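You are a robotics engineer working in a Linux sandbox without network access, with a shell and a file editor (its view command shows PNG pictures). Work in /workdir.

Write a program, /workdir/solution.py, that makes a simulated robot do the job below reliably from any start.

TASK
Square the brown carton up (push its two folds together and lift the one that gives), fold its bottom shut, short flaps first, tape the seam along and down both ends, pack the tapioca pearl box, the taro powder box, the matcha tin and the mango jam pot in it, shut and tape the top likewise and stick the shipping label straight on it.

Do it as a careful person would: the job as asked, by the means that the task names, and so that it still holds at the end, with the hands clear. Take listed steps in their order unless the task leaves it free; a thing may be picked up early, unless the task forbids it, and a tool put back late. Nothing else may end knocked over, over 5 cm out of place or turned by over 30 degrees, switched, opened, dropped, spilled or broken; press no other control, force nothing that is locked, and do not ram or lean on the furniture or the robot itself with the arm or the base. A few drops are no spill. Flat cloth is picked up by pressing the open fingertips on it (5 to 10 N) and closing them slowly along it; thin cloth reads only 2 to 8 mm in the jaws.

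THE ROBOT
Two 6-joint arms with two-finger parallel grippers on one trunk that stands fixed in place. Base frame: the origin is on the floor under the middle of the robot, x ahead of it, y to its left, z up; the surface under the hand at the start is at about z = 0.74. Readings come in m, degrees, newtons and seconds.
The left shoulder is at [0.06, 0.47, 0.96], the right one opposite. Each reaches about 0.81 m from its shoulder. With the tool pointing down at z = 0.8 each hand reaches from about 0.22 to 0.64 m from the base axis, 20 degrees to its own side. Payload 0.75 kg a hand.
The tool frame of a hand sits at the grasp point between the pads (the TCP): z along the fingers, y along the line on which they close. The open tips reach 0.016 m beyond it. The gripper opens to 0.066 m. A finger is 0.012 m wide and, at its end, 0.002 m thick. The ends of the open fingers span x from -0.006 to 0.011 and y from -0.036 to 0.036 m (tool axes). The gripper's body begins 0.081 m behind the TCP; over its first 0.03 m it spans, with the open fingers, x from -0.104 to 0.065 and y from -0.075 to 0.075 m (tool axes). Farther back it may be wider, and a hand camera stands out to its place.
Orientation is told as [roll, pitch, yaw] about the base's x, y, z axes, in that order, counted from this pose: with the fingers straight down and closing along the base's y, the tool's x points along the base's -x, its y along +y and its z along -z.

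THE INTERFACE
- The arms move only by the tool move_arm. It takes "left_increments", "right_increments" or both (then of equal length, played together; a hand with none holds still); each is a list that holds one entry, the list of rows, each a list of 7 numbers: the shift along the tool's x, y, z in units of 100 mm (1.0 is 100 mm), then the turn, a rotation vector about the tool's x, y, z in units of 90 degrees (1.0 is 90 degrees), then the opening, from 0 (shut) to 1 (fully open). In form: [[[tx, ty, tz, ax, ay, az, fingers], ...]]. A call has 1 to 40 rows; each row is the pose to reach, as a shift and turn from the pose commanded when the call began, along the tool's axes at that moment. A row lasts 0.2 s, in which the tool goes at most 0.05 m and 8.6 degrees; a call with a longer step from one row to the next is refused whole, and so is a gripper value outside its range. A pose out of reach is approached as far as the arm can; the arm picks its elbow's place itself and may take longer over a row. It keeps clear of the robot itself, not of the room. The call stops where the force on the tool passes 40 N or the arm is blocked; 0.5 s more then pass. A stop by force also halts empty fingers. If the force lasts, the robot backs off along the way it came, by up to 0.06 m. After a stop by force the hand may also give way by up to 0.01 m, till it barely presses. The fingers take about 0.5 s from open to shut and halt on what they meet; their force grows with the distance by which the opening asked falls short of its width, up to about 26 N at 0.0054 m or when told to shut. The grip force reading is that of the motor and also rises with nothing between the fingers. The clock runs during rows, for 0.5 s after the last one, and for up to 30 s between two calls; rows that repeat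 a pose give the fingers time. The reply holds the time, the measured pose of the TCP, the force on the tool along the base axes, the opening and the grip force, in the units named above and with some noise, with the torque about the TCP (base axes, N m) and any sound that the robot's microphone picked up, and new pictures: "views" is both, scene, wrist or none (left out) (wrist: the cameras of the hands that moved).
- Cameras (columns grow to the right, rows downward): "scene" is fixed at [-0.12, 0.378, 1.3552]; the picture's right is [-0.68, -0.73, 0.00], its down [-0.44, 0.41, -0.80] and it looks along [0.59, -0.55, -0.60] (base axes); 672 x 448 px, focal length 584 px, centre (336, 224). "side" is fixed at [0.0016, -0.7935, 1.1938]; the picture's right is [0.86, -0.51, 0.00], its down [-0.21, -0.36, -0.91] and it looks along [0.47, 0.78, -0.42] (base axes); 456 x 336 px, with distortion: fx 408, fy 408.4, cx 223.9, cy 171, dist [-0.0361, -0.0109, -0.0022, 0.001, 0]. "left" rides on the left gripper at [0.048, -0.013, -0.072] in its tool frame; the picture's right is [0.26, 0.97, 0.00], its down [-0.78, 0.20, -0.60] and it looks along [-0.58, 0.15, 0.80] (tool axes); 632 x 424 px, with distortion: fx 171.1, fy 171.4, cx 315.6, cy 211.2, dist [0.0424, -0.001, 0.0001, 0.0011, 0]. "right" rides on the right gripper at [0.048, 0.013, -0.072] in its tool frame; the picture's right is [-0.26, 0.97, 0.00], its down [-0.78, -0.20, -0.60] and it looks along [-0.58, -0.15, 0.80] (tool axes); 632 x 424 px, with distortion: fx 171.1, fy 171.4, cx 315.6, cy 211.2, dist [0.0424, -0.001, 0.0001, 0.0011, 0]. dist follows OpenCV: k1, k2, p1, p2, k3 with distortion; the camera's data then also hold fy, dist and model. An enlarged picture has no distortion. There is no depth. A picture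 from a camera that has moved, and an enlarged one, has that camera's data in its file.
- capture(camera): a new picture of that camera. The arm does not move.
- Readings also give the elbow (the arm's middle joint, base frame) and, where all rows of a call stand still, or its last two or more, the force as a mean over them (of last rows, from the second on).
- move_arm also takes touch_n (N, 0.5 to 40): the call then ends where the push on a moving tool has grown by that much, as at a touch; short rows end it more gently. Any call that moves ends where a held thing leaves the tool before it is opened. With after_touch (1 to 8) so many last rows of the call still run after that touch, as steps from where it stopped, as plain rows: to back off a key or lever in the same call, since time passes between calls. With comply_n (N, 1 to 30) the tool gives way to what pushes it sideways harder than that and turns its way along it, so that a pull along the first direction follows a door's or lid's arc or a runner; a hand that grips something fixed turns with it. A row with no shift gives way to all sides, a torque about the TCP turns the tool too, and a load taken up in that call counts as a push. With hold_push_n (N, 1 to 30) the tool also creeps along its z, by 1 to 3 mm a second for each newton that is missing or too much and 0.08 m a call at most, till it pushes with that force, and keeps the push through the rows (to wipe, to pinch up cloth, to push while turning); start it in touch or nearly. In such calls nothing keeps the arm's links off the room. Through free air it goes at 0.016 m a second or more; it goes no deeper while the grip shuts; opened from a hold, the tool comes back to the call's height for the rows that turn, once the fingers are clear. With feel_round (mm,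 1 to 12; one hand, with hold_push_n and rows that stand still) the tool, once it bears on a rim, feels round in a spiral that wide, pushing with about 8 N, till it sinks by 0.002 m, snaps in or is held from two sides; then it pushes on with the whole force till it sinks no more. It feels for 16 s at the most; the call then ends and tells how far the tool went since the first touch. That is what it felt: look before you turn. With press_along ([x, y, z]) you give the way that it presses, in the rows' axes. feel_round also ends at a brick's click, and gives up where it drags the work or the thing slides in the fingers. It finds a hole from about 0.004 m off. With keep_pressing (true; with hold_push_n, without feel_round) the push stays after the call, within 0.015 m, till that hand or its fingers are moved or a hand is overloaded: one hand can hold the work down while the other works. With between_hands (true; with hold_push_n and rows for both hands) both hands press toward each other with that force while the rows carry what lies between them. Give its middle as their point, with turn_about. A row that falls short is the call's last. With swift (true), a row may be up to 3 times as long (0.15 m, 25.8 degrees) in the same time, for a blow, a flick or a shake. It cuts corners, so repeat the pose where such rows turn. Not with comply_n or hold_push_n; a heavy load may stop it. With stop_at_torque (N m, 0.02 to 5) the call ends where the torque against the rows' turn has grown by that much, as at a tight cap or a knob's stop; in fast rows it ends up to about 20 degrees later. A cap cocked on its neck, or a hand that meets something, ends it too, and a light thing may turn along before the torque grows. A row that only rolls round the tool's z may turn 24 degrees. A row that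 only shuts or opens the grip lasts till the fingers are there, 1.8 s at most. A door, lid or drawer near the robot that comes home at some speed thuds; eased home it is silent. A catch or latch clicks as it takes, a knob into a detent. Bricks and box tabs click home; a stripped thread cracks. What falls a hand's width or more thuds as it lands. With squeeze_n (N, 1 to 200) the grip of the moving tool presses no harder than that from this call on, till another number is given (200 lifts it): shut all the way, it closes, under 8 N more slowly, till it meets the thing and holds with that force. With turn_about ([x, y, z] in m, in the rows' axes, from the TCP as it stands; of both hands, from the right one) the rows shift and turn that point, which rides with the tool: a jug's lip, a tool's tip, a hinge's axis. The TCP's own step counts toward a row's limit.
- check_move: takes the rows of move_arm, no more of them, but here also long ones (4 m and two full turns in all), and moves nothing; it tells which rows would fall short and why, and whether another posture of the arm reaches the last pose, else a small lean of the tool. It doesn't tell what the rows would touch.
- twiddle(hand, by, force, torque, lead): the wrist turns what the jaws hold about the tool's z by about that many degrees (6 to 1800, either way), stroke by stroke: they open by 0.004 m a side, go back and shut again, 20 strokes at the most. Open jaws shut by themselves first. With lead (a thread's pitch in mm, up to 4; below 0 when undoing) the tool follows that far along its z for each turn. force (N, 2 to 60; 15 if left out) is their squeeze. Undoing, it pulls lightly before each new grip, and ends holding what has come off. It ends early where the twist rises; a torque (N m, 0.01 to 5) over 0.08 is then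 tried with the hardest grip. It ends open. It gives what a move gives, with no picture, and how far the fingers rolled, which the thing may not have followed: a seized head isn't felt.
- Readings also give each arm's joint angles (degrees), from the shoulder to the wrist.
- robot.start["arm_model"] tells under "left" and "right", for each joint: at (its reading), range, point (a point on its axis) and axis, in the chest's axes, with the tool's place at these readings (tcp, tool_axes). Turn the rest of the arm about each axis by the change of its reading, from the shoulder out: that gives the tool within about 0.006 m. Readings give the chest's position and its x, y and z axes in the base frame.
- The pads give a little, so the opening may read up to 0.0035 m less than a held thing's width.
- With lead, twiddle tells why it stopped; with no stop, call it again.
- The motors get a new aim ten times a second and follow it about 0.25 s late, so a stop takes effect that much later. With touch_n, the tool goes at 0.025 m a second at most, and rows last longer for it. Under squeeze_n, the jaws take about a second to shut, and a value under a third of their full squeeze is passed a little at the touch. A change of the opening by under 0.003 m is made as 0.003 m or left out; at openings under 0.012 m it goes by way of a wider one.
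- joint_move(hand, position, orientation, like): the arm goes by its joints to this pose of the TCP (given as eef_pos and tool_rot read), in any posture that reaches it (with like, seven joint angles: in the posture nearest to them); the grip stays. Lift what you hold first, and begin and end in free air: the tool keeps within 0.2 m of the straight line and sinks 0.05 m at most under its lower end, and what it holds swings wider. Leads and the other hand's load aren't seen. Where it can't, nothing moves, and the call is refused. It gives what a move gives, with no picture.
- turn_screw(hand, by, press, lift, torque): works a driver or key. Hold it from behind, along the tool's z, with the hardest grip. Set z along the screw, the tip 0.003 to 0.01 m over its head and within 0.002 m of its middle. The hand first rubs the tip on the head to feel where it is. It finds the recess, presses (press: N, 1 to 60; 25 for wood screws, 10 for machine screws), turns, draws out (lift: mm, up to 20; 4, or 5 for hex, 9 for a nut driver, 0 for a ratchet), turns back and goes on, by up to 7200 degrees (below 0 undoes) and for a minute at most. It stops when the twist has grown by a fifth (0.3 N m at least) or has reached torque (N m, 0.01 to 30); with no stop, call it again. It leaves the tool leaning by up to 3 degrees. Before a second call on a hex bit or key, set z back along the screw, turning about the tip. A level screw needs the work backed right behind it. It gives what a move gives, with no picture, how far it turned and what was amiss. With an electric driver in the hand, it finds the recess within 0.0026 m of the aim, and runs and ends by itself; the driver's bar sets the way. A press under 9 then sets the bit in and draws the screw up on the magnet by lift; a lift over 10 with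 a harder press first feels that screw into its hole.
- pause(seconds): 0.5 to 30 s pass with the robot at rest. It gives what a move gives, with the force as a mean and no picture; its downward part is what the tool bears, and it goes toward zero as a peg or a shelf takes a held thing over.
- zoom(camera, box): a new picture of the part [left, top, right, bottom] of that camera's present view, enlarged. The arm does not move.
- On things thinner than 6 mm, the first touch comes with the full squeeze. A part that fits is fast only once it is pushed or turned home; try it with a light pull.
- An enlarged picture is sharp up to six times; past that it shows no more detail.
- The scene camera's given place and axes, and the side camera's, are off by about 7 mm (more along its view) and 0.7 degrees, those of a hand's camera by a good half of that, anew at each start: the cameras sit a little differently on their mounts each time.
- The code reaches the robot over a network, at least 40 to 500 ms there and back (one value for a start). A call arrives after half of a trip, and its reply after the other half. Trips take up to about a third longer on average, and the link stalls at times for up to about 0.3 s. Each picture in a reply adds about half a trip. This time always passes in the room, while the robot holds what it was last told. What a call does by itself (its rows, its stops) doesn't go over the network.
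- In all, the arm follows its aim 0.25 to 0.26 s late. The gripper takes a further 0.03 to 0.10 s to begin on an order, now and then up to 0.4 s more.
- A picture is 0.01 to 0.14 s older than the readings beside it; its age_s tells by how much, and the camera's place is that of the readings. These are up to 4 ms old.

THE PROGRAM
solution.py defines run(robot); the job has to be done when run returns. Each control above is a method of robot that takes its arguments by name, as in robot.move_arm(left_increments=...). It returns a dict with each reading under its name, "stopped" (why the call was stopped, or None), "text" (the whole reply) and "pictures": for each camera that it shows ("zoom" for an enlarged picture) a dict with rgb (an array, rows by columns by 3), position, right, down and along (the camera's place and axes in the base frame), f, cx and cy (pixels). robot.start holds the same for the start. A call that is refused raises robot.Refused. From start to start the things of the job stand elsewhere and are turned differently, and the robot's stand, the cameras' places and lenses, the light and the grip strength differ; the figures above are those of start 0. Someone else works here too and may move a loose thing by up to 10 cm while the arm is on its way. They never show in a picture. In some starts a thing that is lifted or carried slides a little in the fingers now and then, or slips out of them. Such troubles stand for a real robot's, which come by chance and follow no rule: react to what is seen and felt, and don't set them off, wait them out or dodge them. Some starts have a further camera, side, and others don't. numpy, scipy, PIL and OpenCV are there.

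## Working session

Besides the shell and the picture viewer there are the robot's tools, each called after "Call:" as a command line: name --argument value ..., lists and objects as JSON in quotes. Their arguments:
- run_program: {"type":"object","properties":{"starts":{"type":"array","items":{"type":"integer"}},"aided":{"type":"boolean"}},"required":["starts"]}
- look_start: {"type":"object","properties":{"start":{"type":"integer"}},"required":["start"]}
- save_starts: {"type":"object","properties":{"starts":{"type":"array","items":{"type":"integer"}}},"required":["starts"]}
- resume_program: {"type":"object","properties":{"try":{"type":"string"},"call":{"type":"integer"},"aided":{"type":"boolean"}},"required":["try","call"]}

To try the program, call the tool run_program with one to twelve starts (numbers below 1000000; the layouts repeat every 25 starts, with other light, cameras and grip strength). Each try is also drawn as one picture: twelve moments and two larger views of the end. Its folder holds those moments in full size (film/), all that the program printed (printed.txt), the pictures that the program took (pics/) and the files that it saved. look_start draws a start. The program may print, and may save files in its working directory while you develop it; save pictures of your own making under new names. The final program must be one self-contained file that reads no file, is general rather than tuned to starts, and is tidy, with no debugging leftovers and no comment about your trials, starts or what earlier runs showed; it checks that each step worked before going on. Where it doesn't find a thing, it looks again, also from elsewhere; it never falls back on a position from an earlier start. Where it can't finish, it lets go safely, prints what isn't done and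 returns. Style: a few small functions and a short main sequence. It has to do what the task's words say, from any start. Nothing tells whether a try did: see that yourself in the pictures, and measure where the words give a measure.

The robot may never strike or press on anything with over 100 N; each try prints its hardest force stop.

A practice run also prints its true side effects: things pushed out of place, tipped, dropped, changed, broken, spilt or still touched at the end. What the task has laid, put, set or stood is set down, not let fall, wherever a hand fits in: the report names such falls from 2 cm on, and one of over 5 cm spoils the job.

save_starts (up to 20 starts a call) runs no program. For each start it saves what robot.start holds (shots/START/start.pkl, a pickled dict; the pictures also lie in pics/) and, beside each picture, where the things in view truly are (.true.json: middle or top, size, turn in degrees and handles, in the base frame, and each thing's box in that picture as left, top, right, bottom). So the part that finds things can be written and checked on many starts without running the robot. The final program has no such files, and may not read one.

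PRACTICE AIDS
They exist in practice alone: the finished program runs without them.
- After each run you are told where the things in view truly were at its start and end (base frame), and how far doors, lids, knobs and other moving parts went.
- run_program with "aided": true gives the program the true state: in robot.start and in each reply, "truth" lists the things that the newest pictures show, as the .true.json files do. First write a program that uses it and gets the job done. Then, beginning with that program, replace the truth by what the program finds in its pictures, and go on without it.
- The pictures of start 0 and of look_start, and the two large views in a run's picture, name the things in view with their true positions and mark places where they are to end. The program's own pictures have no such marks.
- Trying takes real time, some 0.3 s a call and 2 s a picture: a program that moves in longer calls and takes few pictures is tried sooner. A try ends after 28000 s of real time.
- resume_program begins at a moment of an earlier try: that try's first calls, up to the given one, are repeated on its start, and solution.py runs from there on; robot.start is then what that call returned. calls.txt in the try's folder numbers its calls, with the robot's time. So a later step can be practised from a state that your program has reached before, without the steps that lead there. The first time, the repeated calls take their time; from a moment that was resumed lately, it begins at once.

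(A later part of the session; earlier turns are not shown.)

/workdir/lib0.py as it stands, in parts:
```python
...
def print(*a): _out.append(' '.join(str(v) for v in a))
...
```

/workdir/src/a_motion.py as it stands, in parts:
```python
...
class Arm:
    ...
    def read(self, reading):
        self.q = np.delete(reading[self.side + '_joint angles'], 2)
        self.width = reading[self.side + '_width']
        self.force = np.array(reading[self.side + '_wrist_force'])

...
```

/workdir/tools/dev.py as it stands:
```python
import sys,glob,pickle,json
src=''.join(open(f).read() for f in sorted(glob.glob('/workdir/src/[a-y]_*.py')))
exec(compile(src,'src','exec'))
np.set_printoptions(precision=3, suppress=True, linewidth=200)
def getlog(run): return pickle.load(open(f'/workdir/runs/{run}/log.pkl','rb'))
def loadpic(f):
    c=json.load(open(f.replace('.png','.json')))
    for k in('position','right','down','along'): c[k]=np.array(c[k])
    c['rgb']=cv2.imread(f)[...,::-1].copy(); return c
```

Call:
run_program --starts '[0,3,4,8,9,12,15,18,21,24]' --aided true

```text
start 0: the program ran to its end; ended at 99 s after 39 calls; force stops 0; side effects: none; picture: runs/075_start0/film.png
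truly, at the start (base frame, m): brown carton middle [0.405, -0.149, 0.742], turned -87.0 degrees; tapioca pearl box middle [0.348, 0.185, 0.76], turned 176.0 degrees; brown carton inside top [0.361, -0.152, 0.828], turned -87.0 degrees; taro powder box middle [0.477, 0.175, 0.758], turned 81.0 degrees; matcha tin middle [0.469, 0.061, 0.76], turned -174.0 degrees; mango jam pot middle [0.37, 0.072, 0.76], turned -117.0 degrees; shipping label middle [0.625, 0.129, 0.815], turned -71.0 degrees; brown carton left wall middle [0.403, -0.114, 0.749], turned to 2.0 degrees (shut 90.0, open 0.0); brown carton front bottom flap middle [0.312, -0.155, 0.742], turned to 0.0 degrees (shut 90.0, open 0.0); brown carton left bottom flap middle [0.313, -0.119, 0.749], turned to 0.0 degrees (shut 90.0, open 0.0); brown carton back wall middle [0.415, -0.319, 0.752], turned to 178.0 degrees (shut 90.0, open 0.0); brown carton back bottom flap middle [0.322, -0.324, 0.752], turned to 0.0 degrees (shut 90.0, open 0.0); brown carton left top flap middle [0.493, -0.109, 0.749], turned to 0.0 degrees (shut 90.0, open 0.0); brown carton front top flap middle [0.499, -0.144, 0.742], turned to 0.0 degrees (shut 90.0, open 0.0); brown carton right wall middle [0.417, -0.354, 0.745], turned to 2.0 degrees (shut 90.0, open 0.0); brown carton right bottom flap middle [0.327, -0.359, 0.745], turned to -0.0 degrees (shut 90.0, open 0.0)
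truly, at the end (base frame, m): brown carton middle [0.405, -0.149, 0.742], turned -87.0 degrees; tapioca pearl box middle [0.348, 0.185, 0.76], turned 176.0 degrees; brown carton inside top [0.361, -0.152, 0.828], turned -87.0 degrees; taro powder box middle [0.477, 0.175, 0.758], turned 81.0 degrees; matcha tin middle [0.469, 0.061, 0.76], turned -174.0 degrees; mango jam pot middle [0.37, 0.072, 0.76], turned -117.0 degrees; shipping label middle [0.625, 0.129, 0.815], turned -71.0 degrees; brown carton right bottom flap middle [0.327, -0.359, 0.745], turned to -0.0 degrees (shut 90.0, open 0.0); brown carton back bottom flap middle [0.322, -0.324, 0.752], turned to 0.0 degrees (shut 90.0, open 0.0); brown carton right wall middle [0.417, -0.354, 0.745], turned to 2.0 degrees (shut 90.0, open 0.0); brown carton back wall middle [0.415, -0.319, 0.752], turned to 178.0 degrees (shut 90.0, open 0.0); red tape gun middle [0.479, -0.554, 0.769], turned 12.0 degrees; brown carton right top flap middle [0.507, -0.348, 0.745], turned to -0.0 degrees (shut 90.0, open 0.0); brown carton back top flap middle [0.509, -0.313, 0.752], turned to 0.0 degrees (shut 90.0, open 0.0); brown carton front bottom flap middle [0.312, -0.155, 0.742], turned to 0.0 degrees (shut 90.0, open 0.0); label feeder middle [0.649, 0.138, 0.777], turned -71.0 degrees
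truly, parts that move: brown carton left wall turns from 90 (shut) to 0 (open) degrees: 2 at the start, 2 to 2 on the way, 2 at the end; brown carton front bottom flap turns from 90 (shut) to 0 (open) degrees: 0 at the start, 0 to 0 on the way, 0 at the end; brown carton left bottom flap turns from 90 (shut) to 0 (open) degrees: 0 at the start, 0 to 0 on the way, 0 at the end; brown carton back wall turns from 90 (shut) to 0 (open) degrees: 178 at the start, 178 to 178 on the way, 178 at the end; brown carton back bottom flap turns from 90 (shut) to 0 (open) degrees: 0 at the start, 0 to 0 on the way, 0 at the end; brown carton left top flap turns from 90 (shut) to 0 (open) degrees: 0 at the start, 0 to 0 on the way, 0 at the end; brown carton front top flap turns from 90 (shut) to 0 (open) degrees: 0 at the start, 0 to 0 on the way, 0 at the end; brown carton right wall turns from 90 (shut) to 0 (open) degrees: 2 at the start, 2 to 2 on the way, 2 at the end

start 3: the program ran to its end; ended at 102 s after 39 calls; force stops 0; side effects: none; picture: runs/075_start3/film.png
truly, at the start (base frame, m): brown carton middle [0.44, -0.105, 0.742], turned -90.0 degrees; tapioca pearl box middle [0.311, 0.12, 0.76], turned -105.0 degrees; brown carton inside top [0.395, -0.105, 0.828], turned -90.0 degrees; taro powder box middle [0.411, 0.244, 0.758], turned 79.0 degrees; matcha tin middle [0.443, 0.141, 0.76], turned 53.0 degrees; mango jam pot middle [0.523, 0.271, 0.76], turned 62.0 degrees; shipping label middle [0.605, 0.14, 0.815], turned -90.0 degrees; label feeder middle [0.631, 0.14, 0.777], turned -90.0 degrees; brown carton left bottom flap middle [0.35, -0.07, 0.749], turned to 0.0 degrees (shut 90.0, open 0.0); brown carton front bottom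 flap middle [0.346, -0.105, 0.742], turned to 0.0 degrees (shut 90.0, open 0.0); brown carton left wall middle [0.44, -0.07, 0.749], turned to 2.0 degrees (shut 90.0, open 0.0); brown carton back bottom flap middle [0.346, -0.275, 0.752], turned to 0.0 degrees (shut 90.0, open 0.0); brown carton right bottom flap middle [0.35, -0.31, 0.745], turned to -0.0 degrees (shut 90.0, open 0.0); brown carton back wall middle [0.44, -0.275, 0.752], turned to 178.0 degrees (shut 90.0, open 0.0); brown carton left top flap middle [0.53, -0.07, 0.749], turned to 0.0 degrees (shut 90.0, open 0.0); brown carton front top flap middle [0.534, -0.105, 0.742], turned to 0.0 degrees (shut 90.0, open 0.0)
truly, at the end (base frame, m): tapioca pearl box middle [0.311, 0.12, 0.76], turned -105.0 degrees; brown carton inside top [0.395, -0.105, 0.828], turned -90.0 degrees; taro powder box middle [0.411, 0.244, 0.758], turned 79.0 degrees; matcha tin middle [0.443, 0.141, 0.76], turned 53.0 degrees; mango jam pot middle [0.523, 0.271, 0.76], turned 62.0 degrees; shipping label middle [0.605, 0.14, 0.815], turned -90.0 degrees; red tape gun middle [0.464, -0.516, 0.769], turned 10.0 degrees; brown carton right bottom flap middle [0.35, -0.31, 0.745], turned to -0.0 degrees (shut 90.0, open 0.0); brown carton back bottom flap middle [0.346, -0.275, 0.752], turned to 0.0 degrees (shut 90.0, open 0.0); brown carton right wall middle [0.44, -0.31, 0.745], turned to 2.0 degrees (shut 90.0, open 0.0); brown carton back wall middle [0.44, -0.275, 0.752], turned to 178.0 degrees (shut 90.0, open 0.0); brown carton right top flap middle [0.53, -0.31, 0.745], turned to -0.0 degrees (shut 90.0, open 0.0); brown carton back top flap middle [0.534, -0.275, 0.752], turned to 0.0 degrees (shut 90.0, open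 0.0); label feeder middle [0.631, 0.14, 0.777], turned -90.0 degrees; brown carton left bottom flap middle [0.35, -0.07, 0.749], turned to 0.0 degrees (shut 90.0, open 0.0); brown carton front bottom flap middle [0.346, -0.105, 0.742], turned to 0.0 degrees (shut 90.0, open 0.0)
truly, parts that move: brown carton left bottom flap turns from 90 (shut) to 0 (open) degrees: 0 at the start, 0 to 0 on the way, 0 at the end; brown carton front bottom flap turns from 90 (shut) to 0 (open) degrees: 0 at the start, 0 to 0 on the way, 0 at the end; brown carton left wall turns from 90 (shut) to 0 (open) degrees: 2 at the start, 2 to 2 on the way, 2 at the end; brown carton back bottom flap turns from 90 (shut) to 0 (open) degrees: 0 at the start, 0 to 0 on the way, 0 at the end; brown carton right bottom flap turns from 90 (shut) to 0 (open) degrees: -0 at the start, -0 to -0 on the way, -0 at the end; brown carton back wall turns from 90 (shut) to 0 (open) degrees: 178 at the start, 178 to 178 on the way, 178 at the end; brown carton left top flap turns from 90 (shut) to 0 (open) degrees: 0 at the start, 0 to 0 on the way, 0 at the end; brown carton front top flap turns from 90 (shut) to 0 (open) degrees: 0 at the start, 0 to 0 on the way, 0 at the end

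start 4: the program ran to its end; ended at 100 s after 39 calls; force stops 0; side effects: none; picture: runs/075_start4/film.png
truly, at the start (base frame, m): brown carton middle [0.39, -0.155, 0.742], turned -90.0 degrees; tapioca pearl box middle [0.361, 0.068, 0.76], turned 8.0 degrees; brown carton inside top [0.345, -0.155, 0.828], turned -90.0 degrees; taro powder box middle [0.583, -0.025, 0.758], turned -10.0 degrees; matcha tin middle [0.513, 0.22, 0.76], turned -114.0 degrees; mango jam pot middle [0.294, 0.175, 0.76], turned 174.0 degrees; shipping label middle [0.555, 0.09, 0.815], turned -90.0 degrees; label feeder middle [0.581, 0.09, 0.777], turned -90.0 degrees; brown carton left wall middle [0.39, -0.12, 0.749], turned to 2.0 degrees (shut 90.0, open 0.0); brown carton back wall middle [0.39, -0.325, 0.752], turned to 178.0 degrees (shut 90.0, open 0.0); brown carton front bottom flap middle [0.296, -0.155, 0.742], turned to 0.0 degrees (shut 90.0, open 0.0); brown carton left bottom flap middle [0.3, -0.12, 0.749], turned to 0.0 degrees (shut 90.0, open 0.0); brown carton back bottom flap middle [0.296, -0.325, 0.752], turned to 0.0 degrees (shut 90.0, open 0.0); brown carton left top flap middle [0.48, -0.12, 0.749], turned to 0.0 degrees (shut 90.0, open 0.0); brown carton front top flap middle [0.484, -0.155, 0.742], turned to 0.0 degrees (shut 90.0, open 0.0); brown carton right wall middle [0.39, -0.36, 0.745], turned to 2.0 degrees (shut 90.0, open 0.0)
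truly, at the end (base frame, m): tapioca pearl box middle [0.361, 0.068, 0.76], turned 8.0 degrees; brown carton inside top [0.345, -0.155, 0.828], turned -90.0 degrees; taro powder box middle [0.583, -0.025, 0.758], turned -10.0 degrees; matcha tin middle [0.513, 0.22, 0.76], turned -114.0 degrees; mango jam pot middle [0.294, 0.175, 0.76], turned 174.0 degrees; shipping label middle [0.555, 0.09, 0.815], turned -90.0 degrees; brown carton right wall middle [0.39, -0.36, 0.745], turned to 2.0 degrees (shut 90.0, open 0.0); brown carton back wall middle [0.39, -0.325, 0.752], turned to 178.0 degrees (shut 90.0, open 0.0); brown carton right bottom flap middle [0.3, -0.36, 0.745], turned to -0.0 degrees (shut 90.0, open 0.0); brown carton back bottom flap middle [0.296, -0.325, 0.752], turned to 0.0 degrees (shut 90.0, open 0.0); red tape gun middle [0.414, -0.566, 0.769], turned 10.0 degrees; brown carton right top flap middle [0.48, -0.36, 0.745], turned to -0.0 degrees (shut 90.0, open 0.0); brown carton back top flap middle [0.484, -0.325, 0.752], turned to 0.0 degrees (shut 90.0, open 0.0); label feeder middle [0.581, 0.09, 0.777], turned -90.0 degrees; brown carton front bottom flap middle [0.296, -0.155, 0.742], turned to 0.0 degrees (shut 90.0, open 0.0); brown carton front top flap middle [0.484, -0.155, 0.742], turned to 0.0 degrees (shut 90.0, open 0.0)
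truly, parts that move: brown carton left wall turns from 90 (shut) to 0 (open) degrees: 2 at the start, 2 to 2 on the way, 2 at the end; brown carton back wall turns from 90 (shut) to 0 (open) degrees: 178 at the start, 178 to 178 on the way, 178 at the end; brown carton front bottom flap turns from 90 (shut) to 0 (open) degrees: 0 at the start, 0 to 0 on the way, 0 at the end; brown carton left bottom flap turns from 90 (shut) to 0 (open) degrees: 0 at the start, 0 to 0 on the way, 0 at the end; brown carton back bottom flap turns from 90 (shut) to 0 (open) degrees: 0 at the start, 0 to 0 on the way, 0 at the end; brown carton left top flap turns from 90 (shut) to 0 (open) degrees: 0 at the start, 0 to 0 on the way, 0 at the end; brown carton front top flap turns from 90 (shut) to 0 (open) degrees: 0 at the start, 0 to 0 on the way, 0 at the end; brown carton right wall turns from 90 (shut) to 0 (open) degrees: 2 at the start, 2 to 2 on the way, 2 at the end

start 8: the program ran to its end; ended at 100 s after 39 calls; force stops 0; side effects: none; picture: runs/075_start8/film.png
truly, at the start (base frame, m): brown carton middle [0.518, -0.234, 0.742], turned -94.0 degrees; tapioca pearl box middle [0.445, 0.026, 0.76], turned 144.0 degrees; brown carton inside top [0.474, -0.231, 0.828], turned -94.0 degrees; taro powder box middle [0.309, 0.053, 0.758], turned -179.0 degrees; matcha tin middle [0.618, -0.057, 0.76], turned -35.0 degrees; mango jam pot middle [0.396, 0.203, 0.76], turned -12.0 degrees; shipping label middle [0.601, 0.072, 0.815], turned -69.0 degrees; brown carton left bottom flap middle [0.431, -0.193, 0.749], turned to 0.0 degrees (shut 90.0, open 0.0); brown carton front bottom flap middle [0.425, -0.227, 0.742], turned to 0.0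 degrees (shut 90.0, open 0.0); label feeder middle [0.625, 0.082, 0.777], turned -69.0 degrees; brown carton back bottom flap middle [0.412, -0.397, 0.752], turned to 0.0 degrees (shut 90.0, open 0.0); brown carton left wall middle [0.521, -0.199, 0.749], turned to 2.0 degrees (shut 90.0, open 0.0); brown carton back wall middle [0.505, -0.404, 0.752], turned to 178.0 degrees (shut 90.0, open 0.0); brown carton left top flap middle [0.611, -0.206, 0.749], turned to 0.0 degrees (shut 90.0, open 0.0); brown carton front top flap middle [0.612, -0.242, 0.742], turned to 0.0 degrees (shut 90.0, open 0.0); brown carton back top flap middle [0.599, -0.411, 0.752], turned to 0.0 degrees (shut 90.0, open 0.0)
truly, at the end (base frame, m): brown carton middle [0.518, -0.234, 0.742], turned -94.0 degrees; tapioca pearl box middle [0.445, 0.026, 0.76], turned 144.0 degrees; brown carton inside top [0.474, -0.231, 0.828], turned -94.0 degrees; taro powder box middle [0.309, 0.053, 0.758], turned -179.0 degrees; matcha tin middle [0.618, -0.057, 0.76], turned -35.0 degrees; mango jam pot middle [0.396, 0.203, 0.76], turned -12.0 degrees; shipping label middle [0.601, 0.072, 0.815], turned -69.0 degrees; brown carton back bottom flap middle [0.412, -0.397, 0.752], turned to 0.0 degrees (shut 90.0, open 0.0); brown carton back wall middle [0.505, -0.404, 0.752], turned to 178.0 degrees (shut 90.0, open 0.0); red tape gun middle [0.424, -0.618, 0.769], turned 11.0 degrees; brown carton front bottom flap middle [0.425, -0.227, 0.742], turned to 0.0 degrees (shut 90.0, open 0.0); brown carton back top flap middle [0.599, -0.411, 0.752], turned to 0.0 degrees (shut 90.0, open 0.0); brown carton left bottom flap middle [0.431, -0.193, 0.749], turned to 0.0 degrees (shut 90.0, open 0.0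); brown carton left wall middle [0.521, -0.199, 0.749], turned to 2.0 degrees (shut 90.0, open 0.0); label feeder middle [0.625, 0.082, 0.777], turned -69.0 degrees; brown carton front top flap middle [0.612, -0.242, 0.742], turned to 0.0 degrees (shut 90.0, open 0.0)
truly, parts that move: brown carton left bottom flap turns from 90 (shut) to 0 (open) degrees: 0 at the start, 0 to 0 on the way, 0 at the end; brown carton front bottom flap turns from 90 (shut) to 0 (open) degrees: 0 at the start, 0 to 0 on the way, 0 at the end; brown carton back bottom flap turns from 90 (shut) to 0 (open) degrees: 0 at the start, 0 to 0 on the way, 0 at the end; brown carton left wall turns from 90 (shut) to 0 (open) degrees: 2 at the start, 2 to 2 on the way, 2 at the end; brown carton back wall turns from 90 (shut) to 0 (open) degrees: 178 at the start, 178 to 178 on the way, 178 at the end; brown carton left top flap turns from 90 (shut) to 0 (open) degrees: 0 at the start, 0 to 0 on the way, 0 at the end; brown carton front top flap turns from 90 (shut) to 0 (open) degrees: 0 at the start, 0 to 0 on the way, 0 at the end; brown carton back top flap turns from 90 (shut) to 0 (open) degrees: 0 at the start, 0 to 0 on the way, 0 at the end

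start 9: the program ran to its end; ended at 111 s after 39 calls; force stops 0; side effects: none; picture: runs/075_start9/film.png
truly, at the start (base frame, m): brown carton middle [0.39, -0.105, 0.742], turned -90.0 degrees; tapioca pearl box middle [0.25, 0.088, 0.76], turned -162.0 degrees; brown carton inside top [0.345, -0.105, 0.828], turned -90.0 degrees; taro powder box middle [0.399, 0.269, 0.758], turned 6.0 degrees; matcha tin middle [0.445, 0.09, 0.76], turned -90.0 degrees; mango jam pot middle [0.379, 0.181, 0.76], turned -120.0 degrees; shipping label middle [0.555, 0.14, 0.815], turned -90.0 degrees; brown carton left bottom flap middle [0.3, -0.07, 0.749], turned to 0.0 degrees (shut 90.0, open 0.0); brown carton front bottom flap middle [0.296, -0.105, 0.742], turned to 0.0 degrees (shut 90.0, open 0.0); brown carton left wall middle [0.39, -0.07, 0.749], turned to 2.0 degrees (shut 90.0, open 0.0); label feeder middle [0.581, 0.14, 0.777], turned -90.0 degrees; brown carton back bottom flap middle [0.296, -0.275, 0.752], turned to 0.0 degrees (shut 90.0, open 0.0); brown carton left top flap middle [0.48, -0.07, 0.749], turned to 0.0 degrees (shut 90.0, open 0.0); brown carton back wall middle [0.39, -0.275, 0.752], turned to 178.0 degrees (shut 90.0, open 0.0); brown carton front top flap middle [0.484, -0.105, 0.742], turned to 0.0 degrees (shut 90.0, open 0.0); brown carton right bottom flap middle [0.3, -0.31, 0.745], turned to -0.0 degrees (shut 90.0, open 0.0)
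truly, at the end (base frame, m): brown carton middle [0.39, -0.105, 0.742], turned -90.0 degrees; tapioca pearl box middle [0.25, 0.088, 0.76], turned -162.0 degrees; brown carton inside top [0.345, -0.105, 0.828], turned -90.0 degrees; taro powder box middle [0.399, 0.269, 0.758], turned 6.0 degrees; matcha tin middle [0.445, 0.09, 0.76], turned -90.0 degrees; mango jam pot middle [0.379, 0.181, 0.76], turned -120.0 degrees; shipping label middle [0.555, 0.14, 0.815], turned -90.0 degrees; red tape gun middle [0.414, -0.516, 0.769], turned 10.0 degrees; brown carton right wall middle [0.39, -0.31, 0.745], turned to 2.0 degrees (shut 90.0, open 0.0); brown carton right bottom flap middle [0.3, -0.31, 0.745], turned to -0.0 degrees (shut 90.0, open 0.0); brown carton back wall middle [0.39, -0.275, 0.752], turned to 178.0 degrees (shut 90.0, open 0.0); brown carton back bottom flap middle [0.296, -0.275, 0.752], turned to 0.0 degrees (shut 90.0, open 0.0); brown carton right top flap middle [0.48, -0.31, 0.745], turned to -0.0 degrees (shut 90.0, open 0.0); brown carton back top flap middle [0.484, -0.275, 0.752], turned to 0.0 degrees (shut 90.0, open 0.0); label feeder middle [0.581, 0.14, 0.777], turned -90.0 degrees; brown carton left wall middle [0.39, -0.07, 0.749], turned to 2.0 degrees (shut 90.0, open 0.0)
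truly, parts that move: brown carton left bottom flap turns from 90 (shut) to 0 (open) degrees: 0 at the start, 0 to 0 on the way, 0 at the end; brown carton front bottom flap turns from 90 (shut) to 0 (open) degrees: 0 at the start, 0 to 0 on the way, 0 at the end; brown carton left wall turns from 90 (shut) to 0 (open) degrees: 2 at the start, 2 to 2 on the way, 2 at the end; brown carton back bottom flap turns from 90 (shut) to 0 (open) degrees: 0 at the start, 0 to 0 on the way, 0 at the end; brown carton left top flap turns from 90 (shut) to 0 (open) degrees: 0 at the start, 0 to 0 on the way, 0 at the end; brown carton back wall turns from 90 (shut) to 0 (open) degrees: 178 at the start, 178 to 178 on the way, 178 at the end; brown carton front top flap turns from 90 (shut) to 0 (open) degrees: 0 at the start, 0 to 0 on the way, 0 at the end; brown carton right bottom flap turns from 90 (shut) to 0 (open) degrees: -0 at the start, -0 to -0 on the way, -0 at the end

start 12: the program ran to its end; ended at 109 s after 39 calls; force stops 0; side effects: none; picture: runs/075_start12/film.png
truly, at the start (base frame, m): brown carton middle [0.44, -0.205, 0.742], turned -90.0 degrees; tapioca pearl box middle [0.325, 0.01, 0.76], turned -86.0 degrees; brown carton inside top [0.395, -0.205, 0.828], turned -90.0 degrees; taro powder box middle [0.476, 0.01, 0.758], turned -106.0 degrees; matcha tin middle [0.441, 0.136, 0.76], turned -56.0 degrees; mango jam pot middle [0.317, 0.123, 0.76], turned 134.0 degrees; shipping label middle [0.605, 0.04, 0.815], turned -90.0 degrees; brown carton left bottom flap middle [0.35, -0.17, 0.749], turned to 0.0 degrees (shut 90.0, open 0.0); brown carton front bottom flap middle [0.346, -0.205, 0.742], turned to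 0.0 degrees (shut 90.0, open 0.0); brown carton left wall middle [0.44, -0.17, 0.749], turned to 2.0 degrees (shut 90.0, open 0.0); brown carton back bottom flap middle [0.346, -0.375, 0.752], turned to 0.0 degrees (shut 90.0, open 0.0); brown carton left top flap middle [0.53, -0.17, 0.749], turned to 0.0 degrees (shut 90.0, open 0.0); brown carton front top flap middle [0.534, -0.205, 0.742], turned to 0.0 degrees (shut 90.0, open 0.0); brown carton back wall middle [0.44, -0.375, 0.752], turned to 178.0 degrees (shut 90.0, open 0.0); brown carton right bottom flap middle [0.35, -0.41, 0.745], turned to -0.0 degrees (shut 90.0, open 0.0); brown carton right wall middle [0.44, -0.41, 0.745], turned to 2.0 degrees (shut 90.0, open 0.0)
truly, at the end (base frame, m): brown carton middle [0.44, -0.205, 0.742], turned -90.0 degrees; tapioca pearl box middle [0.325, 0.01, 0.76], turned -86.0 degrees; brown carton inside top [0.395, -0.205, 0.828], turned -90.0 degrees; taro powder box middle [0.476, 0.01, 0.758], turned -106.0 degrees; matcha tin middle [0.441, 0.136, 0.76], turned -56.0 degrees; mango jam pot middle [0.317, 0.123, 0.76], turned 134.0 degrees; shipping label middle [0.605, 0.04, 0.815], turned -90.0 degrees; brown carton back bottom flap middle [0.346, -0.375, 0.752], turned to 0.0 degrees (shut 90.0, open 0.0); brown carton right bottom flap middle [0.35, -0.41, 0.745], turned to -0.0 degrees (shut 90.0, open 0.0); brown carton back wall middle [0.44, -0.375, 0.752], turned to 178.0 degrees (shut 90.0, open 0.0); brown carton right wall middle [0.44, -0.41, 0.745], turned to 2.0 degrees (shut 90.0, open 0.0); brown carton back top flap middle [0.534, -0.375, 0.752], turned to 0.0 degrees (shut 90.0, open 0.0); brown carton right top flap middle [0.53,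 -0.41, 0.745], turned to -0.0 degrees (shut 90.0, open 0.0); red tape gun middle [0.464, -0.616, 0.769], turned 10.0 degrees; brown carton front bottom flap middle [0.346, -0.205, 0.742], turned to 0.0 degrees (shut 90.0, open 0.0); brown carton left bottom flap middle [0.35, -0.17, 0.749], turned to 0.0 degrees (shut 90.0, open 0.0)
truly, parts that move: brown carton left bottom flap turns from 90 (shut) to 0 (open) degrees: 0 at the start, 0 to 0 on the way, 0 at the end; brown carton front bottom flap turns from 90 (shut) to 0 (open) degrees: 0 at the start, 0 to 0 on the way, 0 at the end; brown carton left wall turns from 90 (shut) to 0 (open) degrees: 2 at the start, 2 to 2 on the way, 2 at the end; brown carton back bottom flap turns from 90 (shut) to 0 (open) degrees: 0 at the start, 0 to 0 on the way, 0 at the end; brown carton left top flap turns from 90 (shut) to 0 (open) degrees: 0 at the start, 0 to 0 on the way, 0 at the end; brown carton front top flap turns from 90 (shut) to 0 (open) degrees: 0 at the start, 0 to 0 on the way, 0 at the end; brown carton back wall turns from 90 (shut) to 0 (open) degrees: 178 at the start, 178 to 178 on the way, 178 at the end; brown carton right bottom flap turns from 90 (shut) to 0 (open) degrees: -0 at the start, -0 to -0 on the way, -0 at the end

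start 15: the program ran to its end; ended at 103 s after 39 calls; force stops 0; side effects: none; picture: runs/075_start15/film.png
truly, at the start (base frame, m): brown carton middle [0.43, -0.181, 0.742], turned -73.0 degrees; tapioca pearl box middle [0.554, 0.233, 0.76], turned 4.0 degrees; brown carton inside top [0.388, -0.194, 0.828], turned -73.0 degrees; taro powder box middle [0.365, 0.037, 0.758], turned 128.0 degrees; matcha tin middle [0.632, -0.084, 0.76], turned 42.0 degrees; mango jam pot middle [0.324, 0.145, 0.76], turned 70.0 degrees; shipping label middle [0.576, 0.063, 0.815], turned -80.0 degrees; brown carton left bottom flap middle [0.334, -0.173, 0.749], turned to 0.0 degrees (shut 90.0, open 0.0); brown carton left wall middle [0.42, -0.147, 0.749], turned to 2.0 degrees (shut 90.0, open 0.0); brown carton front bottom flap middle [0.34, -0.208, 0.742], turned to 0.0 degrees (shut 90.0, open 0.0); brown carton left top flap middle [0.507, -0.122, 0.749], turned to 0.0 degrees (shut 90.0, open 0.0); brown carton front top flap middle [0.52, -0.154, 0.742], turned to 0.0 degrees (shut 90.0, open 0.0); brown carton back bottom flap middle [0.389, -0.371, 0.752], turned to 0.0 degrees (shut 90.0, open 0.0); brown carton back wall middle [0.479, -0.344, 0.752], turned to 178.0 degrees (shut 90.0, open 0.0); brown carton right bottom flap middle [0.403, -0.403, 0.745], turned to -0.0 degrees (shut 90.0, open 0.0); brown carton right wall middle [0.489, -0.378, 0.745], turned to 2.0 degrees (shut 90.0, open 0.0)
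truly, at the end (base frame, m): brown carton middle [0.43, -0.181, 0.742], turned -73.0 degrees; tapioca pearl box middle [0.554, 0.233, 0.76], turned 4.0 degrees; brown carton inside top [0.388, -0.194, 0.828], turned -73.0 degrees; taro powder box middle [0.365, 0.037, 0.758], turned 128.0 degrees; matcha tin middle [0.632, -0.084, 0.76], turned 42.0 degrees; mango jam pot middle [0.324, 0.145, 0.76], turned 70.0 degrees; shipping label middle [0.576, 0.063, 0.815], turned -80.0 degrees; brown carton back bottom flap middle [0.389, -0.371, 0.752], turned to 0.0 degrees (shut 90.0, open 0.0); brown carton right bottom flap middle [0.403, -0.403, 0.745], turned to -0.0 degrees (shut 90.0, open 0.0); brown carton back wall middle [0.479, -0.344, 0.752], turned to 178.0 degrees (shut 90.0, open 0.0); brown carton right wall middle [0.489, -0.378, 0.745], turned to 2.0 degrees (shut 90.0, open 0.0); red tape gun middle [0.534, -0.557, 0.769], turned 34.0 degrees; brown carton front bottom flap middle [0.34, -0.208, 0.742], turned to 0.0 degrees (shut 90.0, open 0.0); brown carton back top flap middle [0.569, -0.317, 0.752], turned to 0.0 degrees (shut 90.0, open 0.0); brown carton right top flap middle [0.575, -0.352, 0.745], turned to -0.0 degrees (shut 90.0, open 0.0); brown carton left bottom flap middle [0.334, -0.173, 0.749], turned to 0.0 degrees (shut 90.0, open 0.0)
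truly, parts that move: brown carton left bottom flap turns from 90 (shut) to 0 (open) degrees: 0 at the start, 0 to 0 on the way, 0 at the end; brown carton left wall turns from 90 (shut) to 0 (open) degrees: 2 at the start, 2 to 2 on the way, 2 at the end; brown carton front bottom flap turns from 90 (shut) to 0 (open) degrees: 0 at the start, 0 to 0 on the way, 0 at the end; brown carton left top flap turns from 90 (shut) to 0 (open) degrees: 0 at the start, 0 to 0 on the way, 0 at the end; brown carton front top flap turns from 90 (shut) to 0 (open) degrees: 0 at the start, 0 to 0 on the way, 0 at the end; brown carton back bottom flap turns from 90 (shut) to 0 (open) degrees: 0 at the start, 0 to 0 on the way, 0 at the end; brown carton back wall turns from 90 (shut) to 0 (open) degrees: 178 at the start, 178 to 178 on the way, 178 at the end; brown carton right bottom flap turns from 90 (shut) to 0 (open) degrees: -0 at the start, -0 to -0 on the way, -0 at the end

start 18: the program ran to its end; ended at 102 s after 39 calls; force stops 0; side effects: none; picture: runs/075_start18/film.png
truly, at the start (base frame, m): brown carton middle [0.483, -0.193, 0.742], turned -65.0 degrees; tapioca pearl box middle [0.314, 0.137, 0.76], turned 133.0 degrees; brown carton inside top [0.442, -0.212, 0.828], turned -65.0 degrees; taro powder box middle [0.342, 0.005, 0.758], turned -86.0 degrees; matcha tin middle [0.445, 0.007, 0.76], turned 104.0 degrees; mango jam pot middle [0.442, 0.173, 0.76], turned -87.0 degrees; shipping label middle [0.602, 0.049, 0.815], turned -74.0 degrees; brown carton left bottom flap middle [0.386, -0.199, 0.749], turned to 0.0 degrees (shut 90.0, open 0.0); brown carton front bottom flap middle [0.397, -0.232, 0.742], turned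 to 0.0 degrees (shut 90.0, open 0.0); brown carton left wall middle [0.468, -0.161, 0.749], turned to 2.0 degrees (shut 90.0, open 0.0); brown carton back bottom flap middle [0.468, -0.387, 0.752], turned to 0.0 degrees (shut 90.0, open 0.0); label feeder middle [0.627, 0.057, 0.777], turned -74.0 degrees; brown carton left top flap middle [0.55, -0.124, 0.749], turned to 0.0 degrees (shut 90.0, open 0.0); brown carton back wall middle [0.553, -0.348, 0.752], turned to 178.0 degrees (shut 90.0, open 0.0); brown carton front top flap middle [0.568, -0.154, 0.742], turned to 0.0 degrees (shut 90.0, open 0.0); brown carton back top flap middle [0.639, -0.309, 0.752], turned to 0.0 degrees (shut 90.0, open 0.0)
truly, at the end (base frame, m): brown carton middle [0.483, -0.193, 0.742], turned -65.0 degrees; tapioca pearl box middle [0.314, 0.137, 0.76], turned 133.0 degrees; brown carton inside top [0.442, -0.212, 0.828], turned -65.0 degrees; taro powder box middle [0.342, 0.005, 0.758], turned -86.0 degrees; matcha tin middle [0.445, 0.007, 0.76], turned 104.0 degrees; mango jam pot middle [0.442, 0.173, 0.76], turned -87.0 degrees; shipping label middle [0.602, 0.049, 0.815], turned -74.0 degrees; brown carton back bottom flap middle [0.468, -0.387, 0.752], turned to 0.0 degrees (shut 90.0, open 0.0); brown carton back wall middle [0.553, -0.348, 0.752], turned to 178.0 degrees (shut 90.0, open 0.0); red tape gun middle [0.537, -0.549, 0.769], turned 15.0 degrees; brown carton front bottom flap middle [0.397, -0.232, 0.742], turned to 0.0 degrees (shut 90.0, open 0.0); brown carton left bottom flap middle [0.386, -0.199, 0.749], turned to 0.0 degrees (shut 90.0, open 0.0); brown carton left wall middle [0.468, -0.161, 0.749], turned to 2.0 degrees (shut 90.0, open 0.0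); brown carton back top flap middle [0.639, -0.309, 0.752], turned to 0.0 degrees (shut 90.0, open 0.0); label feeder middle [0.627, 0.057, 0.777], turned -74.0 degrees
truly, parts that move: brown carton left bottom flap turns from 90 (shut) to 0 (open) degrees: 0 at the start, 0 to 0 on the way, 0 at the end; brown carton front bottom flap turns from 90 (shut) to 0 (open) degrees: 0 at the start, 0 to 0 on the way, 0 at the end; brown carton left wall turns from 90 (shut) to 0 (open) degrees: 2 at the start, 2 to 2 on the way, 2 at the end; brown carton back bottom flap turns from 90 (shut) to 0 (open) degrees: 0 at the start, 0 to 0 on the way, 0 at the end; brown carton left top flap turns from 90 (shut) to 0 (open) degrees: 0 at the start, 0 to 0 on the way, 0 at the end; brown carton back wall turns from 90 (shut) to 0 (open) degrees: 178 at the start, 178 to 178 on the way, 178 at the end; brown carton front top flap turns from 90 (shut) to 0 (open) degrees: 0 at the start, 0 to 0 on the way, 0 at the end; brown carton back top flap turns from 90 (shut) to 0 (open) degrees: 0 at the start, 0 to 0 on the way, 0 at the end

start 21: the program ran to its end; ended at 103 s after 39 calls; force stops 0; side effects: none; picture: runs/075_start21/film.png
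truly, at the start (base frame, m): brown carton middle [0.44, -0.055, 0.742], turned -90.0 degrees; tapioca pearl box middle [0.486, 0.232, 0.76], turned 38.0 degrees; brown carton inside top [0.395, -0.055, 0.828], turned -90.0 degrees; taro powder box middle [0.477, 0.341, 0.758], turned 94.0 degrees; matcha tin middle [0.516, 0.12, 0.76], turned 89.0 degrees; mango jam pot middle [0.383, 0.266, 0.76], turned -119.0 degrees; shipping label middle [0.605, 0.19, 0.815], turned -90.0 degrees; brown carton left bottom flap middle [0.35, -0.02, 0.749], turned to 0.0 degrees (shut 90.0, open 0.0); brown carton front bottom flap middle [0.346, -0.055, 0.742], turned to 0.0 degrees (shut 90.0, open 0.0); brown carton left wall middle [0.44, -0.02, 0.749], turned to 2.0 degrees (shut 90.0, open 0.0); brown carton back bottom flap middle [0.346, -0.225, 0.752], turned to 0.0 degrees (shut 90.0, open 0.0); brown carton back wall middle [0.44, -0.225, 0.752], turned to 178.0 degrees (shut 90.0, open 0.0); brown carton right bottom flap middle [0.35, -0.26, 0.745], turned to -0.0 degrees (shut 90.0, open 0.0); brown carton left top flap middle [0.53, -0.02, 0.749], turned to 0.0 degrees (shut 90.0, open 0.0); brown carton front top flap middle [0.534, -0.055, 0.742], turned to 0.0 degrees (shut 90.0, open 0.0); brown carton right wall middle [0.44, -0.26, 0.745], turned to 2.0 degrees (shut 90.0, open 0.0)
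truly, at the end (base frame, m): brown carton middle [0.44, -0.055, 0.742], turned -90.0 degrees; tapioca pearl box middle [0.486, 0.232, 0.76], turned 38.0 degrees; brown carton inside top [0.395, -0.055, 0.828], turned -90.0 degrees; taro powder box middle [0.477, 0.341, 0.758], turned 94.0 degrees; matcha tin middle [0.516, 0.12, 0.76], turned 89.0 degrees; mango jam pot middle [0.383, 0.266, 0.76], turned -119.0 degrees; shipping label middle [0.605, 0.19, 0.815], turned -90.0 degrees; red tape gun middle [0.464, -0.466, 0.769], turned 10.0 degrees; brown carton right bottom flap middle [0.35, -0.26, 0.745], turned to -0.0 degrees (shut 90.0, open 0.0); brown carton right wall middle [0.44, -0.26, 0.745], turned to 2.0 degrees (shut 90.0, open 0.0); brown carton back bottom flap middle [0.346, -0.225, 0.752], turned to 0.0 degrees (shut 90.0, open 0.0); brown carton back wall middle [0.44, -0.225, 0.752], turned to 178.0 degrees (shut 90.0, open 0.0); brown carton right top flap middle [0.53, -0.26, 0.745], turned to -0.0 degrees (shut 90.0, open 0.0); label feeder middle [0.631, 0.19, 0.777], turned -90.0 degrees; brown carton back top flap middle [0.534, -0.225, 0.752], turned to 0.0 degrees (shut 90.0, open 0.0); brown carton left bottom flap middle [0.35, -0.02, 0.749], turned to 0.0 degrees (shut 90.0, open 0.0)
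truly, parts that move: brown carton left bottom flap turns from 90 (shut) to 0 (open) degrees: 0 at the start, 0 to 0 on the way, 0 at the end; brown carton front bottom flap turns from 90 (shut) to 0 (open) degrees: 0 at the start, 0 to 0 on the way, 0 at the end; brown carton left wall turns from 90 (shut) to 0 (open) degrees: 2 at the start, 2 to 2 on the way, 2 at the end; brown carton back bottom flap turns from 90 (shut) to 0 (open) degrees: 0 at the start, 0 to 0 on the way, 0 at the end; brown carton back wall turns from 90 (shut) to 0 (open) degrees: 178 at the start, 178 to 178 on the way, 178 at the end; brown carton right bottom flap turns from 90 (shut) to 0 (open) degrees: -0 at the start, -0 to -0 on the way, -0 at the end; brown carton left top flap turns from 90 (shut) to 0 (open) degrees: 0 at the start, 0 to 0 on the way, 0 at the end; brown carton front top flap turns from 90 (shut) to 0 (open) degrees: 0 at the start, 0 to 0 on the way, 0 at the end

start 24: the program ran to its end; ended at 97 s after 39 calls; force stops 0; side effects: none; picture: runs/075_start24/film.png
truly, at the start (base frame, m): brown carton middle [0.44, -0.205, 0.742], turned -90.0 degrees; tapioca pearl box middle [0.331, -0.011, 0.76], turned -105.0 degrees; brown carton inside top [0.395, -0.205, 0.828], turned -90.0 degrees; taro powder box middle [0.446, 0.188, 0.758], turned 58.0 degrees; matcha tin middle [0.437, 0.039, 0.76], turned -176.0 degrees; mango jam pot middle [0.632, -0.094, 0.76], turned -115.0 degrees; shipping label middle [0.605, 0.04, 0.815], turned -90.0 degrees; brown carton back wall middle [0.44, -0.375, 0.752], turned to 178.0 degrees (shut 90.0, open 0.0); brown carton back bottom flap middle [0.346, -0.375, 0.752], turned to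 0.0 degrees (shut 90.0, open 0.0); brown carton right wall middle [0.44, -0.41, 0.745], turned to 2.0 degrees (shut 90.0, open 0.0); brown carton right bottom flap middle [0.35, -0.41, 0.745], turned to -0.0 degrees (shut 90.0, open 0.0); brown carton front bottom flap middle [0.346, -0.205, 0.742], turned to 0.0 degrees (shut 90.0, open 0.0); brown carton back top flap middle [0.534, -0.375, 0.752], turned to 0.0 degrees (shut 90.0, open 0.0); brown carton left wall middle [0.44, -0.17, 0.749], turned to 2.0 degrees (shut 90.0, open 0.0); brown carton left bottom flap middle [0.35, -0.17, 0.749], turned to 0.0 degrees (shut 90.0, open 0.0); brown carton right top flap middle [0.53, -0.41, 0.745], turned to -0.0 degrees (shut 90.0, open 0.0)
truly, at the end (base frame, m): brown carton middle [0.44, -0.205, 0.742], turned -90.0 degrees; tapioca pearl box middle [0.331, -0.011, 0.76], turned -105.0 degrees; brown carton inside top [0.395, -0.205, 0.828], turned -90.0 degrees; taro powder box middle [0.446, 0.188, 0.758], turned 58.0 degrees; matcha tin middle [0.437, 0.039, 0.76], turned -176.0 degrees; mango jam pot middle [0.632, -0.094, 0.76], turned -115.0 degrees; shipping label middle [0.605, 0.04, 0.815], turned -90.0 degrees; brown carton back bottom flap middle [0.346, -0.375, 0.752], turned to 0.0 degrees (shut 90.0, open 0.0); brown carton right bottom flap middle [0.35, -0.41, 0.745], turned to -0.0 degrees (shut 90.0, open 0.0); brown carton back wall middle [0.44, -0.375, 0.752], turned to 178.0 degrees (shut 90.0, open 0.0); brown carton right wall middle [0.44, -0.41, 0.745], turned to 2.0 degrees (shut 90.0, open 0.0); brown carton back top flap middle [0.534, -0.375, 0.752], turned to 0.0 degrees (shut 90.0, open 0.0); brown carton right top flap middle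 [0.53, -0.41, 0.745], turned to -0.0 degrees (shut 90.0, open 0.0); red tape gun middle [0.464, -0.616, 0.769], turned 10.0 degrees; brown carton front bottom flap middle [0.346, -0.205, 0.742], turned to 0.0 degrees (shut 90.0, open 0.0); brown carton left bottom flap middle [0.35, -0.17, 0.749], turned to 0.0 degrees (shut 90.0, open 0.0)
truly, parts that move: brown carton back wall turns from 90 (shut) to 0 (open) degrees: 178 at the start, 178 to 178 on the way, 178 at the end; brown carton back bottom flap turns from 90 (shut) to 0 (open) degrees: 0 at the start, 0 to 0 on the way, 0 at the end; brown carton right wall turns from 90 (shut) to 0 (open) degrees: 2 at the start, 2 to 2 on the way, 2 at the end; brown carton right bottom flap turns from 90 (shut) to 0 (open) degrees: -0 at the start, -0 to -0 on the way, -0 at the end; brown carton front bottom flap turns from 90 (shut) to 0 (open) degrees: 0 at the start, 0 to 0 on the way, 0 at the end; brown carton back top flap turns from 90 (shut) to 0 (open) degrees: 0 at the start, 0 to 0 on the way, 0 at the end; brown carton left wall turns from 90 (shut) to 0 (open) degrees: 2 at the start, 2 to 2 on the way, 2 at the end; brown carton left bottom flap turns from 90 (shut) to 0 (open) degrees: 0 at the start, 0 to 0 on the way, 0 at the end
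```

```bash
cd /workdir && python3 - <<'E'
exec(open('tools/dev.py').read())
L=getlog('075_start9'); T={}
for e in L:
    for t in e['reply'].get('truth') or []: T[t['name']]=t
for k in sorted(T): print({a:b for a,b in T[k].items() if a not in('box','shut','open','tilt','kind')})
print([ (e['n'],e['name']) for e in L][:12]); print(sorted(glob.glob('runs/075_start9/pics/*.png')))
print(L[5]['reply'].keys())
E
```

```text
{'name': 'brown carton', 'centre': [0.39, -0.105, 0.742], 'size': [0.24, 0.101, 0.004], 'yaw': -90.0, 'foot_top_z': [0.74, 0.743]}
{'name': 'brown carton back bottom flap', 'centre': [0.296, -0.275, 0.752], 'handles': [[0.261, -0.314, 0.752]], 'moves': 'turns', 'axis': [0.0, -1.0, 0.0], 'pivot': [0.339, -0.275, 0.752], 'now': 0.0, 'shut_open': [90.0, 0.0]}
{'name': 'brown carton back top flap', 'centre': [0.484, -0.275, 0.752], 'handles': [[0.519, -0.275, 0.752]], 'moves': 'turns', 'axis': [0.0, 1.0, 0.0], 'pivot': [0.441, -0.275, 0.752], 'now': 0.0, 'shut_open': [90.0, 0.0]}
{'name': 'brown carton back wall', 'centre': [0.39, -0.275, 0.752], 'moves': 'turns', 'axis': [-1.0, 0.0, 0.0], 'pivot': [0.39, -0.395, 0.75], 'now': 178.0, 'shut_open': [90.0, 0.0]}
{'name': 'brown carton front bottom flap', 'centre': [0.296, -0.105, 0.742], 'handles': [[0.261, -0.066, 0.742]], 'moves': 'turns', 'axis': [0.0, 1.0, 0.0], 'pivot': [0.339, -0.105, 0.742], 'now': 0.0, 'shut_open': [90.0, 0.0]}
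{'name': 'brown carton front top flap', 'centre': [0.484, -0.105, 0.742], 'handles': [[0.519, -0.105, 0.742]], 'moves': 'turns', 'axis': [0.0, -1.0, 0.0], 'pivot': [0.441, -0.105, 0.742], 'now': 0.0, 'shut_open': [90.0, 0.0]}
{'name': 'brown carton inside', 'top': [0.345, -0.105, 0.828], 'size': [0.228, 0.158], 'yaw': -90.0}
{'name': 'brown carton left bottom flap', 'centre': [0.3, -0.07, 0.749], 'handles': [[0.265, -0.097, 0.75]], 'moves': 'turns', 'axis': [0.0, -1.0, 0.03], 'pivot': [0.343, -0.07, 0.749], 'now': 0.0, 'shut_open': [90.0, 0.0]}
{'name': 'brown carton left top flap', 'centre': [0.48, -0.07, 0.749], 'handles': [[0.515, -0.07, 0.749]], 'moves': 'turns', 'axis': [0.0, 1.0, -0.03], 'pivot': [0.437, -0.07, 0.749], 'now': 0.0, 'shut_open': [90.0, 0.0]}
{'name': 'brown carton left wall', 'centre': [0.39, -0.07, 0.749], 'moves': 'turns', 'axis': [-1.0, 0.0, 0.0], 'pivot': [0.39, -0.155, 0.75], 'now': 2.0, 'shut_open': [90.0, 0.0]}
{'name': 'brown carton right bottom flap', 'centre': [0.3, -0.31, 0.745], 'handles': [[0.265, -0.283, 0.744]], 'moves': 'turns', 'axis': [0.0, 1.0, -0.03], 'pivot': [0.343, -0.31, 0.745], 'now': -0.0, 'shut_open': [90.0, 0.0]}
{'name': 'brown carton right top flap', 'centre': [0.48, -0.31, 0.745], 'handles': [[0.515, -0.31, 0.745]], 'moves': 'turns', 'axis': [0.0, -1.0, 0.03], 'pivot': [0.437, -0.31, 0.745], 'now': -0.0, 'shut_open': [90.0, 0.0]}
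{'name': 'brown carton right wall', 'centre': [0.39, -0.31, 0.745], 'moves': 'turns', 'axis': [-1.0, 0.0, 0.0], 'pivot': [0.39, -0.225, 0.743], 'now': 2.0, 'shut_open': [90.0, 0.0]}
{'name': 'label feeder', 'centre': [0.581, 0.14, 0.777], 'size': [0.12, 0.118, 0.075], 'yaw': -90.0, 'foot_top_z': [0.74, 0.815]}
{'name': 'leaflet', 'centre': [0.769, -0.24, 0.873], 'size': [0.42, 0.193, 0.265], 'yaw': -90.0, 'foot_top_z': [0.74, 1.005]}
{'name': 'mango jam pot', 'centre': [0.379, 0.181, 0.76], 'size': [0.054, 0.054, 0.041], 'yaw': -120.0, 'foot_top_z': [0.74, 0.781]}
{'name': 'matcha tin', 'centre': [0.445, 0.09, 0.76], 'size': [0.054, 0.054, 0.041], 'yaw': -90.0, 'foot_top_z': [0.74, 0.781]}
{'name': 'red tape gun', 'centre': [0.414, -0.516, 0.769], 'size': [0.307, 0.125, 0.058], 'yaw': 10.0, 'foot_top_z': [0.74, 0.798], 'handles': [[0.325, -0.549, 0.769]]}
{'name': 'shipping label', 'centre': [0.555, 0.14, 0.815], 'size': [0.076, 0.114, 0.0], 'yaw': -90.0, 'foot_top_z': [0.814, 0.816]}
{'name': 'tapioca pearl box', 'centre': [0.25, 0.088, 0.76], 'size': [0.095, 0.052, 0.04], 'yaw': -162.0, 'foot_top_z': [0.74, 0.78]}
{'name': 'taro powder box', 'centre': [0.399, 0.269, 0.758], 'size': [0.085, 0.05, 0.036], 'yaw': 6.0, 'foot_top_z': [0.74, 0.776]}
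[(1, 'move_arm'), (2, 'move_arm'), (3, 'pause'), (4, 'capture'), (5, 'capture'), (6, 'capture'), (7, 'move_arm'), (8, 'pause'), (9, 'capture'), (10, 'move_arm'), (11, 'pause'), (12, 'capture')]
['runs/075_start9/pics/000_left.png', 'runs/075_start9/pics/000_right.png', 'runs/075_start9/pics/000_scene.png', 'runs/075_start9/pics/000_side.png', 'runs/075_start9/pics/005_scene.png', 'runs/075_start9/pics/006_left.png', 'runs/075_start9/pics/007_right.png', 'runs/075_start9/pics/011_left.png', 'runs/075_start9/pics/015_left.png', 'runs/075_start9/pics/019_left.png', 'runs/075_start9/pics/025_left.png', 'runs/075_start9/pics/029_left.png', 'runs/075_start9/pics/035_right.png', 'runs/075_start9/pics/039_right.png', 'runs/075_start9/pics/043_right.png', 'runs/075_start9/pics/047_right.png', 'runs/075_start9/pics/051_right.png']
dict_keys(['stopped', 'text', 'taken', 'truth'])
```

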